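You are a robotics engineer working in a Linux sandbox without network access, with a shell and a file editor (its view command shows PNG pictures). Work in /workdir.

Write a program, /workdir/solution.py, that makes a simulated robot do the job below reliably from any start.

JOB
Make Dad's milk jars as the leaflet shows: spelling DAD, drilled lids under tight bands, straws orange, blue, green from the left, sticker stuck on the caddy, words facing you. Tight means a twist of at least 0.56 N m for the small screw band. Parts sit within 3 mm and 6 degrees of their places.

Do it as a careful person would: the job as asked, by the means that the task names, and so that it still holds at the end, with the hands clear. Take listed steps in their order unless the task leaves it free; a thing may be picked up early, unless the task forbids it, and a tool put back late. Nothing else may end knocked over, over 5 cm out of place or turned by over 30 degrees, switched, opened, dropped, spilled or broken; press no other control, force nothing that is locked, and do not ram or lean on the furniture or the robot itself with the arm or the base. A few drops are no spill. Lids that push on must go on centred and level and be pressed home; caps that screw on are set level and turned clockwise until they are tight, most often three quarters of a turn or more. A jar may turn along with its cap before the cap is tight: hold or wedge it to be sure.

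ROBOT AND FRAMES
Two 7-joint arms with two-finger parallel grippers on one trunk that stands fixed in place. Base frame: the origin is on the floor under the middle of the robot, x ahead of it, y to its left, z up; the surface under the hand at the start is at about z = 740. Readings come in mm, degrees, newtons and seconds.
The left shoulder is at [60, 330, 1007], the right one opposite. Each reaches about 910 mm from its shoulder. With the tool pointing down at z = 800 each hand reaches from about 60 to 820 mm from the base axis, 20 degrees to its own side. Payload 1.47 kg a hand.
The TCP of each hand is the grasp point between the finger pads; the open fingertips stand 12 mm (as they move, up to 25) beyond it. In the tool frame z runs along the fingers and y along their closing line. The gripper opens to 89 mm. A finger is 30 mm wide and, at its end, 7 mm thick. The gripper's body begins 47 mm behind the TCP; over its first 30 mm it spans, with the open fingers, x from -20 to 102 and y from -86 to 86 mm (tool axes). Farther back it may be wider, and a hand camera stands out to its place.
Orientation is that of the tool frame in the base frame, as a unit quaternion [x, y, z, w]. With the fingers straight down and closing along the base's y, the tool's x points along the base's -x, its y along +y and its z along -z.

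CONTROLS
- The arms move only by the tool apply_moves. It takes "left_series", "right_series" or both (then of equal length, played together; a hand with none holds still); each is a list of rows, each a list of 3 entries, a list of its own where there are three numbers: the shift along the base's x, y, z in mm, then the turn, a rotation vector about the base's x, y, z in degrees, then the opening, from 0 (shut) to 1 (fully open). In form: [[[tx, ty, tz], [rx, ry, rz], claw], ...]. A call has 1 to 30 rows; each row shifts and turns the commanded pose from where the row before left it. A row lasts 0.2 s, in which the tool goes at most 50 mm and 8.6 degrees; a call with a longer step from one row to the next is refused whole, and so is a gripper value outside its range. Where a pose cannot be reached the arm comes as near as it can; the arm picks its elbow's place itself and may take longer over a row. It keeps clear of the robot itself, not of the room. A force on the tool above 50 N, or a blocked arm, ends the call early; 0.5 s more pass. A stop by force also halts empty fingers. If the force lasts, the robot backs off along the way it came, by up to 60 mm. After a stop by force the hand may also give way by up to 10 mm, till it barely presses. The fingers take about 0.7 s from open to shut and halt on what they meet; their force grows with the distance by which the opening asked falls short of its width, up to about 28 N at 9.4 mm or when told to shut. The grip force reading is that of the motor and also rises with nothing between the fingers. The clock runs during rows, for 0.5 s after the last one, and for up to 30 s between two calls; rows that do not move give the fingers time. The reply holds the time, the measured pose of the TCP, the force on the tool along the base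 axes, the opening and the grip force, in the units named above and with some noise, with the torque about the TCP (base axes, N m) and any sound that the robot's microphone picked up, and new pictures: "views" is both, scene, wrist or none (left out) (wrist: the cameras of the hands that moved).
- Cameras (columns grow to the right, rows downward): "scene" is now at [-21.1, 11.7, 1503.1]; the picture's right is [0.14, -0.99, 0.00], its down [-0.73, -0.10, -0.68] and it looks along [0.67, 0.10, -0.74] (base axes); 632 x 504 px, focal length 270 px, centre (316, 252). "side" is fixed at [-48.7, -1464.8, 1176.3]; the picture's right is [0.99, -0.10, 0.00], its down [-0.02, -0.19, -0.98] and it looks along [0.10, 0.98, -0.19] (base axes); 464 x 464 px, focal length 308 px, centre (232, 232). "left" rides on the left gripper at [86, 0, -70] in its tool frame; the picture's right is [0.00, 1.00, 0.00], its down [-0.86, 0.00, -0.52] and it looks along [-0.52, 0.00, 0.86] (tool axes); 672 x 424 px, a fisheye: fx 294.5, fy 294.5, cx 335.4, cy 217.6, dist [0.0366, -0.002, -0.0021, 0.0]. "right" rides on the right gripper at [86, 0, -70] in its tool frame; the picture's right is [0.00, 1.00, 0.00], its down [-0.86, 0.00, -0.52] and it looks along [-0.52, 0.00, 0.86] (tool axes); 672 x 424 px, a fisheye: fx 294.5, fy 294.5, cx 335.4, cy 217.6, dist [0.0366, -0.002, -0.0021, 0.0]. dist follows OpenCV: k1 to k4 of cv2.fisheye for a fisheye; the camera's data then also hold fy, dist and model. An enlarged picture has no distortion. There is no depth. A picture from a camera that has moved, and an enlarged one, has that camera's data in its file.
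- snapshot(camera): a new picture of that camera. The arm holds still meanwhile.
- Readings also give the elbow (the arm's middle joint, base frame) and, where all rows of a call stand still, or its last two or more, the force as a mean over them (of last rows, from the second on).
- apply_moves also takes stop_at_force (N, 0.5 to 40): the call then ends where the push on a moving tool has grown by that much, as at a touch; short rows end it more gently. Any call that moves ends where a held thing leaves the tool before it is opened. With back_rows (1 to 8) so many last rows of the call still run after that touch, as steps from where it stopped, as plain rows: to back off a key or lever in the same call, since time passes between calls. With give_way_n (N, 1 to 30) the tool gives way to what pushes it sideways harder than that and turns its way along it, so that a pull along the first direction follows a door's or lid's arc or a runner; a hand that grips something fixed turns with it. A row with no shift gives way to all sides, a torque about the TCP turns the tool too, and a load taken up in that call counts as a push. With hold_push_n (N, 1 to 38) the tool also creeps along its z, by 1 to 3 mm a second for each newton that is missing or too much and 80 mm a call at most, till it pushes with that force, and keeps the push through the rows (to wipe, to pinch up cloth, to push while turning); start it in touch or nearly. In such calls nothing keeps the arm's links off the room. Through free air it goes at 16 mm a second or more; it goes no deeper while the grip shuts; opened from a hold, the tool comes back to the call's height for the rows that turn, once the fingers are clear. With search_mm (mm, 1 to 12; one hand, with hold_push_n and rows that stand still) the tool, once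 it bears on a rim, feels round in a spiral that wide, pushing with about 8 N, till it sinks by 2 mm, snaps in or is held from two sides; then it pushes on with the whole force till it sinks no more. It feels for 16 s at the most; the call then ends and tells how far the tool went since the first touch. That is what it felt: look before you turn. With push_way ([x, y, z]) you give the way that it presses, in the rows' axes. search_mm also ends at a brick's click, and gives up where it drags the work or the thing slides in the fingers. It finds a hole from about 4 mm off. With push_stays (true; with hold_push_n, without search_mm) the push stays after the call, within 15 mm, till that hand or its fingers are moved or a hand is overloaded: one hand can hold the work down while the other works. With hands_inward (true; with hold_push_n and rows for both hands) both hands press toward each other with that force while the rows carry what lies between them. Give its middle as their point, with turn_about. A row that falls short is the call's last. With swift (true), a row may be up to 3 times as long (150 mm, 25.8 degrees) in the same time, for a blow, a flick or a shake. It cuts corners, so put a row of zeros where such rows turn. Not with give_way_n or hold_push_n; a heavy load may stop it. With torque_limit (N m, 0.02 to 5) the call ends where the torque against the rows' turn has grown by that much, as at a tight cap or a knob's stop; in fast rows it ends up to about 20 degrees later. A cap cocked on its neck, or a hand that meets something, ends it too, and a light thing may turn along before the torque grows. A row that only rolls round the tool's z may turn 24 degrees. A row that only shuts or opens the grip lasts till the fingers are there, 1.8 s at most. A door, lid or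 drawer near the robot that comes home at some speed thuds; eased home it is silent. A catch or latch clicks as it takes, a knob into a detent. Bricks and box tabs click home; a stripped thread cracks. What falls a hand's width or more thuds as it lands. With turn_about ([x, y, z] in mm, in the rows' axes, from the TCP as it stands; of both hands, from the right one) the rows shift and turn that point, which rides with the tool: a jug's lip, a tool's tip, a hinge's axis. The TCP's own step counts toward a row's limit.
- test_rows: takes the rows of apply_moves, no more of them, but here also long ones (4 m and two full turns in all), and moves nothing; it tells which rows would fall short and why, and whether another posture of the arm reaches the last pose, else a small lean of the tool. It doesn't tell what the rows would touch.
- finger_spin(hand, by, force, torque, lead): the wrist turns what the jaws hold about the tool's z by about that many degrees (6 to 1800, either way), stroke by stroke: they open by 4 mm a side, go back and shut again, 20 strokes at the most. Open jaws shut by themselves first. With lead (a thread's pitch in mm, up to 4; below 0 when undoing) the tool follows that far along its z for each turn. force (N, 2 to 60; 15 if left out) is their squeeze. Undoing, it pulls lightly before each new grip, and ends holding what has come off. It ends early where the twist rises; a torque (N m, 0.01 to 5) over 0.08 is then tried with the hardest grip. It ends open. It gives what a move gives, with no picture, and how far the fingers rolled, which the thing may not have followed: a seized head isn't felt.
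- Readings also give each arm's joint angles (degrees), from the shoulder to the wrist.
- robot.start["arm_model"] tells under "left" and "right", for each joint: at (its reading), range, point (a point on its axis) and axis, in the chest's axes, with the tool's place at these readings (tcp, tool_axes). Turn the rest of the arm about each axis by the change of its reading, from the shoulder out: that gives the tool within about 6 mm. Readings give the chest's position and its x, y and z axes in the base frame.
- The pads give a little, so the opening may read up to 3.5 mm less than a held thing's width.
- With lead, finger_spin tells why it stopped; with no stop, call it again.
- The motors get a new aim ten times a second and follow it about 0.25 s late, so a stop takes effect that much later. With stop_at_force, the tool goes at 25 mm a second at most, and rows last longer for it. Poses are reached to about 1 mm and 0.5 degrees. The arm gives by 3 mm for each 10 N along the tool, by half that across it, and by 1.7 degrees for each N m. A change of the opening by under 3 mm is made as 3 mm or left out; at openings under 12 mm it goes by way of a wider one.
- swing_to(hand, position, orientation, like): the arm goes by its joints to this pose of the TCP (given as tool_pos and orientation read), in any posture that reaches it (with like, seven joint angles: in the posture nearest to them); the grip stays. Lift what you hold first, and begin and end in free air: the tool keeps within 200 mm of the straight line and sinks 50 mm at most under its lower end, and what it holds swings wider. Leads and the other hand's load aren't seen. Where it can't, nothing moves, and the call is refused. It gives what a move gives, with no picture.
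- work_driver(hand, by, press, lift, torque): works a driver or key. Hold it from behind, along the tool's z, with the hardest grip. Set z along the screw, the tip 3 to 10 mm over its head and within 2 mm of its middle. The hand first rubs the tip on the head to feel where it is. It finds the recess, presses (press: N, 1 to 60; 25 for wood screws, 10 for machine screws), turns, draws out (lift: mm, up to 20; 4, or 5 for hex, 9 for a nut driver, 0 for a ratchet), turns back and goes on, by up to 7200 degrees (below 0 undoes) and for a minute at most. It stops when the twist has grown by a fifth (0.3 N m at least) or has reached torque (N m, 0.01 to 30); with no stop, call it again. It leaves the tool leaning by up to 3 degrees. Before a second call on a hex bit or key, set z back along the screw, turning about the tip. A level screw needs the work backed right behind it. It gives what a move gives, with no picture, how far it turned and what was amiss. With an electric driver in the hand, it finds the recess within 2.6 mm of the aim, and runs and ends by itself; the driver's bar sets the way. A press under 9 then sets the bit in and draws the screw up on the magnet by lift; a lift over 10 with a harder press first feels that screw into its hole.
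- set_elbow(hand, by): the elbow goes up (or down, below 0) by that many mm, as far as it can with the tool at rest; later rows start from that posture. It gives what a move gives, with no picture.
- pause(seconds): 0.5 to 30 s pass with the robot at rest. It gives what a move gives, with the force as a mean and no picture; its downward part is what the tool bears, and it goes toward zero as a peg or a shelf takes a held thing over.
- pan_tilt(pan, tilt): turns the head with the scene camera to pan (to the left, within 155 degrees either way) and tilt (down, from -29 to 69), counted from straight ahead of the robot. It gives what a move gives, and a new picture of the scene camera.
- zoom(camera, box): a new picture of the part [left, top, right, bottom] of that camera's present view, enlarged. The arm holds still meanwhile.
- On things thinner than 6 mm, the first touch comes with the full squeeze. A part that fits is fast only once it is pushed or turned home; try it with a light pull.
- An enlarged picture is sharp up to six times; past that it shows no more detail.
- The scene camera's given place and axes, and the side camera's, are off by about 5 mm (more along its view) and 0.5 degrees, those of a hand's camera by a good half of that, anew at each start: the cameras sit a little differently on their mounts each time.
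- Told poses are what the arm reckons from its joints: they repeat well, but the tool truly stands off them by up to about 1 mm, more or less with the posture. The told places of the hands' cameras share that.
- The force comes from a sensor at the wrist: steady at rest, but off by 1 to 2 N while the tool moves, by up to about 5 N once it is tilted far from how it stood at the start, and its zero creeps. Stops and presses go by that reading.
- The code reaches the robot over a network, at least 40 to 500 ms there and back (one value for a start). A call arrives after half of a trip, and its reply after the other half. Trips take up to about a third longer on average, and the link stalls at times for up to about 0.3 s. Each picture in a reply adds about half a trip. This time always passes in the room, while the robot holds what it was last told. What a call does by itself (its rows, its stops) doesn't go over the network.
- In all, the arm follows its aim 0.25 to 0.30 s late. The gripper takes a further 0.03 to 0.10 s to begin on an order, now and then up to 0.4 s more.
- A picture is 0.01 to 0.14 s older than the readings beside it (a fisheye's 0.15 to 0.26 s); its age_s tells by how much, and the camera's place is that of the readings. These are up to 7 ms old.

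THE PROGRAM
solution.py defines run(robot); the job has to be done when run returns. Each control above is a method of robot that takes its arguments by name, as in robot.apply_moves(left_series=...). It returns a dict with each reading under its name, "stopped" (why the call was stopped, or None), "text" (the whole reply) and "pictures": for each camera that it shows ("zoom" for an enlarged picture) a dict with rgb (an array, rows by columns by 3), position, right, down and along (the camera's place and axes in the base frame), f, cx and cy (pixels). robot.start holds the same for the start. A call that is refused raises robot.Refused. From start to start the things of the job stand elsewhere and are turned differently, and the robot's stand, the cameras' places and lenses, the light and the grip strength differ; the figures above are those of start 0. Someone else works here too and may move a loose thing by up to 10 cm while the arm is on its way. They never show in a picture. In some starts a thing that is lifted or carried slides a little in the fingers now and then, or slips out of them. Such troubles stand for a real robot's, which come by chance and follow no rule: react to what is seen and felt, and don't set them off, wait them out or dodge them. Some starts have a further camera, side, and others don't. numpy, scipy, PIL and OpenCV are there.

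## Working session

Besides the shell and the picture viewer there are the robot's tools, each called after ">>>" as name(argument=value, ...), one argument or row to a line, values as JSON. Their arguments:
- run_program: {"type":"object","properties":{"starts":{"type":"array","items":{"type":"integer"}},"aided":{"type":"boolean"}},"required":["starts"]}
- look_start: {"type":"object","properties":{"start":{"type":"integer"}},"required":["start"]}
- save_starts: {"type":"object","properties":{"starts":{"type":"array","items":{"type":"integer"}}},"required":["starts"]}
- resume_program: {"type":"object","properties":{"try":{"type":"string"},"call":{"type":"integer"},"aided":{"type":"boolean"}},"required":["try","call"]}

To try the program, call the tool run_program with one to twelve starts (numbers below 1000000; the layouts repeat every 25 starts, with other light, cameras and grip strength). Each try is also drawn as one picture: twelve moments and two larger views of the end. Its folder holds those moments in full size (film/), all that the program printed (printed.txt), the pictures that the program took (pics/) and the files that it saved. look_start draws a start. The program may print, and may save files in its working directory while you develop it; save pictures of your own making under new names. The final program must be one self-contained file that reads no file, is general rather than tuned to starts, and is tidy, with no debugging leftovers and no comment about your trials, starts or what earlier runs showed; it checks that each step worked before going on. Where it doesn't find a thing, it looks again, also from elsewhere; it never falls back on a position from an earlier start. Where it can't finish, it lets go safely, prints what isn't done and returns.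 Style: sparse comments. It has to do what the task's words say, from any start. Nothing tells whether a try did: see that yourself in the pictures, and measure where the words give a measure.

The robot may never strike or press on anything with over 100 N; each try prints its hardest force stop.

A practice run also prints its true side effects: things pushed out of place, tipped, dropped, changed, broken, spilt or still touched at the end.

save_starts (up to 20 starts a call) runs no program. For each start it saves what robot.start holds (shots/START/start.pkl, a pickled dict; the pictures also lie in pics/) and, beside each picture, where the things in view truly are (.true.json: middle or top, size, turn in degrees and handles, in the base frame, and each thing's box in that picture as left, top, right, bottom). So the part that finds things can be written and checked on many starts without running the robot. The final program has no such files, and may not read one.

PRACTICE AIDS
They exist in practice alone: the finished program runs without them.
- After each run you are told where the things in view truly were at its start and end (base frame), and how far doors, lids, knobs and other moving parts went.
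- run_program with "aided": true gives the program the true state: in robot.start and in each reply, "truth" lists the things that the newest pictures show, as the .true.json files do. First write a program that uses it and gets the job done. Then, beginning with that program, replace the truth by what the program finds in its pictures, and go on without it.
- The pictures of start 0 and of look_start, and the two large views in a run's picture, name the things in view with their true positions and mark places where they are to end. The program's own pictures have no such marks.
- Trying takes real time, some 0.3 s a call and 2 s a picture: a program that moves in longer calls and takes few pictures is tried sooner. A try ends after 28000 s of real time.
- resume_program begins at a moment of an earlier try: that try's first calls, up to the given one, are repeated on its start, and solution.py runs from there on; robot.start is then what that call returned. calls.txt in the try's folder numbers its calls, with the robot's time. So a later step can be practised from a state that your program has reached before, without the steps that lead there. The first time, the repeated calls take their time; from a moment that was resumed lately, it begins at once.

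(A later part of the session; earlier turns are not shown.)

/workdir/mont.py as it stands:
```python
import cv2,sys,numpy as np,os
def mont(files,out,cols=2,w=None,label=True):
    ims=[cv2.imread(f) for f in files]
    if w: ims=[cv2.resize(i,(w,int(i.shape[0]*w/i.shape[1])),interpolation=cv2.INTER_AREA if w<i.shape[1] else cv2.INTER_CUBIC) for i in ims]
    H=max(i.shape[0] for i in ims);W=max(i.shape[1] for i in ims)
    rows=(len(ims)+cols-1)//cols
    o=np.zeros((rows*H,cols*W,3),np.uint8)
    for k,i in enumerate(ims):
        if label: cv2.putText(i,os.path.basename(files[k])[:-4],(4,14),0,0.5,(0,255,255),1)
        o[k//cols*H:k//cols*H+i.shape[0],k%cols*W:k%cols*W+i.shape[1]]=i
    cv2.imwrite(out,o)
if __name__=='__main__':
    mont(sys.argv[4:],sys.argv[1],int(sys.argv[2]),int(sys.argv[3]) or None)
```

View /workdir/pics/ends_s.png

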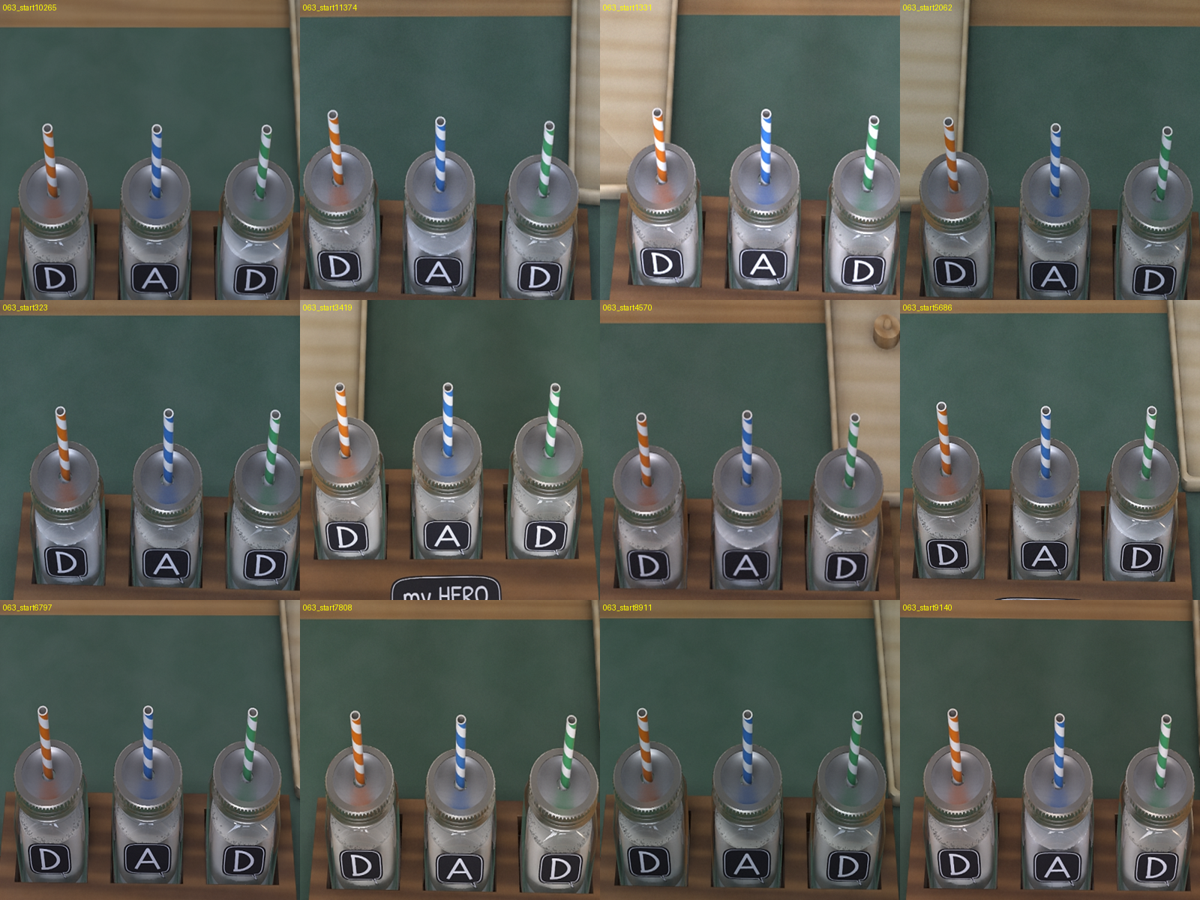

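```bash
cd /workdir/runs && python3 - <<'E'
import glob,json
for r in ('063_start2062','063_start3419'):
    L=[l.split() for l in open(r+'/calls.txt')]
    z=[i for i,l in enumerate(L) if l[-1] in('zoom','snapshot','pan_tilt')]
    P=sorted(p for p in glob.glob(r+'/pics/*.png') if not p.split('/')[-1].startswith('000'))
    P.sort(key=lambda p:int(p.split('/')[-1].split('_')[0]))
    c={'apply_moves':'m','pause':'.','zoom':'Z','swing_to':'S','finger_spin':'F','snapshot':'P','pan_tilt':'T'}
    s=''.join(c.get(l[-1],'?') for l in L)
    k=s.index('mmmSmmSZZZ',s.index('F'))
    j=max(n for n,i in enumerate(z) if i<k)
    print(r,len(z),len(P),k,[p.split('/')[-1] for p in P[j-1:j+13]])
    open('/tmp/'+r,'w').write(' '.join(P[n] for n in (j,j+3,j+9,j+10,j+11)))
E
python3 /workdir/mont.py /workdir/pics/m.png 5 280 063_start1331/pics/{023,035,048,072,083}_zoom.png $(cat /tmp/063_start2062) $(cat /tmp/063_start3419)
```

```text
063_start2062 160 160 556 ['600_zoom.png', '603_zoom.png', '620_zoom.png', '621_zoom.png', '622_zoom.png', '628_zoom.png', '631_zoom.png', '641_zoom.png', '643_zoom.png', '644_zoom.png', '645_zoom.png', '649_zoom.png', '652_zoom.png', '655_zoom.png']
063_start3419 160 160 505 ['546_zoom.png', '549_zoom.png', '567_zoom.png', '568_zoom.png', '569_zoom.png', '574_zoom.png', '577_zoom.png', '591_zoom.png', '593_zoom.png', '594_zoom.png', '595_zoom.png', '600_zoom.png', '603_zoom.png', '606_zoom.png']
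```

View /workdir/pics/m.png

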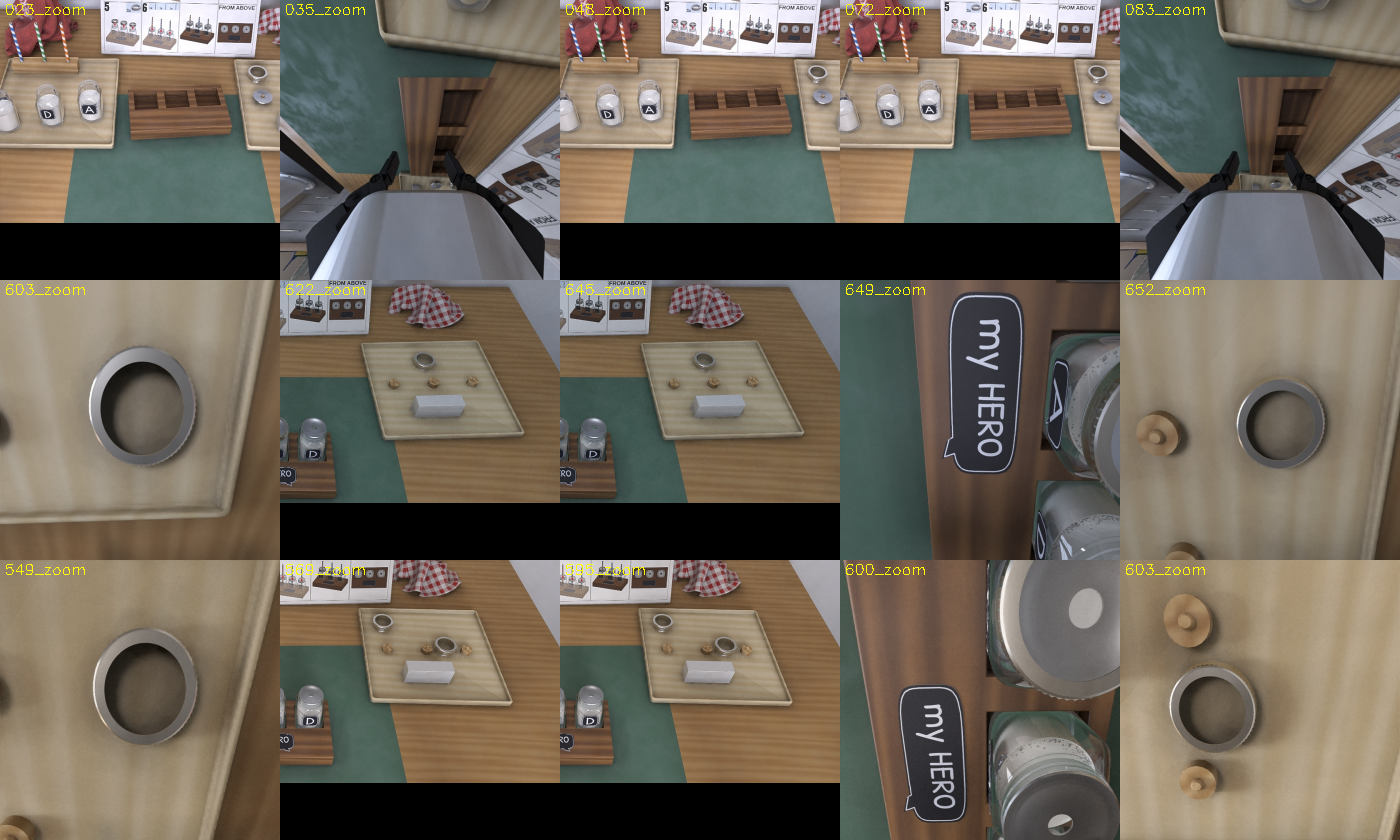

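```bash
cd /workdir && cmp solution.py dev/solution_059.py && echo same && wc -l solution.py && python3 -m py_compile solution.py && echo compiles && python3 dev/lint.py; grep -nE "open\(|truth|pickle|imwrite|\.save\(|np\.load|os\.|json" solution.py; grep -nE "^\s*(import|from) " solution.py; grep -n "print(" solution.py; grep -nE "#" solution.py | head -80
```

```text
same
1441 solution.py
compiles
unused local spot search
unused local score search
unused local around scan
unused local letter examine_jar
unused globals []
unknown attrs []
unread attrs []
uncalled []
long lines []
313:        self.link.call("swing_to", hand=self.name, position=pos.tolist(), like=like,
2:import contextlib
3:import functools
4:import re
6:import cv2
7:import numpy as np
8:from scipy.spatial.transform import Rotation
842:                print(f"{name}: {trouble}")
1441:        print("Not done:", undone)
20:# ---------------------------------------------------------------- geometry
82:# ---------------------------------------------------------------- cameras
121:# ---------------------------------------------------------------- the robot
326:# ---------------------------------------------------------------- matching outlines
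328:# What an edge looks like: any step, darker inside, brighter inside, less yellow inside, or a bright line.
498:# ---------------------------------------------------------------- the things
556:# The caddy's origin is on its top; its x points from the deck to the pockets.
562:# The sticker's x runs along its words.
569:# Jars hide all but the front of the pockets; by then the sticker marks the deck.
574:# A jar's origin is on its milk, this high over its foot; its x looks out of its label.
587:# Lids and bands have their origin on their top.
599:# A straw's colour is known by how red, green and blue swing along its stripes.
674:# ---------------------------------------------------------------- the job
685:# Each try takes a lid or a band from another side, as something may stand beside it.
689:# With its tail, the sticker's near edge bears as if it ran this much aslant.
873:    # ------------------------------------------------------------ finding things
967:    # ------------------------------------------------------------ the steps
1173:        # The jar goes low over the table and the deck, so that a slip does no harm.
1295:            # A band that has caught the thread lifts its jar.
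1321:            # The jar turns with the band as far as its pocket lets it: then back to the middle of its play.
```

```bash
cd /workdir && grep -nE "def (search|scan|examine_jar)\b" solution.py; awk '/def search\(/,/^$/' solution.py; awk '/def scan\(/,/^$/' solution.py; awk '/def examine_jar\(/,/^$/' solution.py; tail -30 solution.py
```

```text
416:def search(outline, view, pos, rot, reach, cell, turns=(0,), count=1, spacing=0):
521:    def scan(self, view, middle):
1122:    def examine_jar(self, pos, _):
def search(outline, view, pos, rot, reach, cell, turns=(0,), count=1, spacing=0):
    """Slides and turns an outline in its own plane; gives the best (score, pos, rot)."""
    cell = max(cell, view.pixel_size(pos))
    eye = rot.T @ (view.origin - pos)

    def scan(self, view, middle):
        """Likely places within 240 mm of a point, seen from afar."""
        def around(centre, reach, count):
            return search(self.rough, view, centre, rz(azimuth(centre - view.origin)), reach,
                          max(1.5, self.cell), self.turns, count, 45)

    def examine_jar(self, pos, _):
        """Goes round a jar till its label shows; gives its place, its frame and its pocket."""
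        arm = self.left
        if arm.pos[2] > 950 or apart(arm.pos, pos) > 150:
            arm.rise(900)
            arm.swing(arm.within_reach(at(pos - 40 * way(0), 960)), down(arm.bearing(pos) + 150))
        for turn in (160, 70, -20, -110, 115, 25, -65, -155):
            heading, heights = arm.bearing(pos) + turn, self.milk_heights(pos)
            arm.move(arm.within_reach(at(pos + 15 * way(heading), max(heights) + 80)), down(heading), gap=FULL_GAP)
            view = arm.look(pos, 85)
            score, seen, _ = JAR.spot(view, [at(pos, z) for z in heights], np.eye(3), 50)
            if score < CLEAR:
                seen = self.look_down(arm, JAR_FROM_ABOVE, at(pos, seen[2]), heading, arm.pos[2], heights=heights)
            pos = seen
            if any(apart(pos, self.on_caddy(POCKET_ROW, y, 0)) < 30 for y in self.filled):
                break
            score, letter, rot = read_label(view, pos)
            free = [y for y in POCKETS[::-1] if WORD[y] == letter and y not in self.filled]
            if score > CLEAR and free and abs(wrap(yaw(rot) - azimuth(view.origin - pos))) < 47:
                others = [np.abs(rot.T @ (lead[1] - pos))[:2] for lead in self.leads[JAR]]
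                if self.tries < 2 and any(np.all(other < (100, 55)) for other in others):
                    raise Trouble("another jar stands in the fingers' way")
                return pos, rot, free[0]
        raise Trouble("no jar with a label that is wanted")

            _, seen, _ = fit(HOLE, [view], seen - UP, np.eye(3), (0.5, 0.5, 0, 0, 0, 0), 0.5)
            if view is views[0]:
                hole = seen
            view.origin += hole - seen
        score, place, axis = straw_axis(views, hole, 28, 95)
        if score < SURE:
            raise Trouble("the straw doesn't show in the hand")
        return hole, place, axis

    def straw_stands(self, y):
        top = self.on_caddy(POCKET_ROW, y, STRAW_TOP)
        return search_straw(self.head.look(top - 30 * UP, 85), top, 40, STRAWS[y], 20, 1.0)[0] > 0.15

    def inspect(self):
        self.left.park()
        self.right.park()
        for y in POCKETS:
            if not self.straw_stands(y):
                self.faults.append(f"the {STRAWS[y]} straw doesn't stand in its jar")


def run(robot):
    job = Job(robot)
    steps = list(job.steps())
    while steps and job.attempt(*steps[0]):
        steps.pop(0)
    if steps:
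        job.let_go(for_good=True)
    for undone in job.faults + [name for name, _ in steps]:
        print("Not done:", undone)
```

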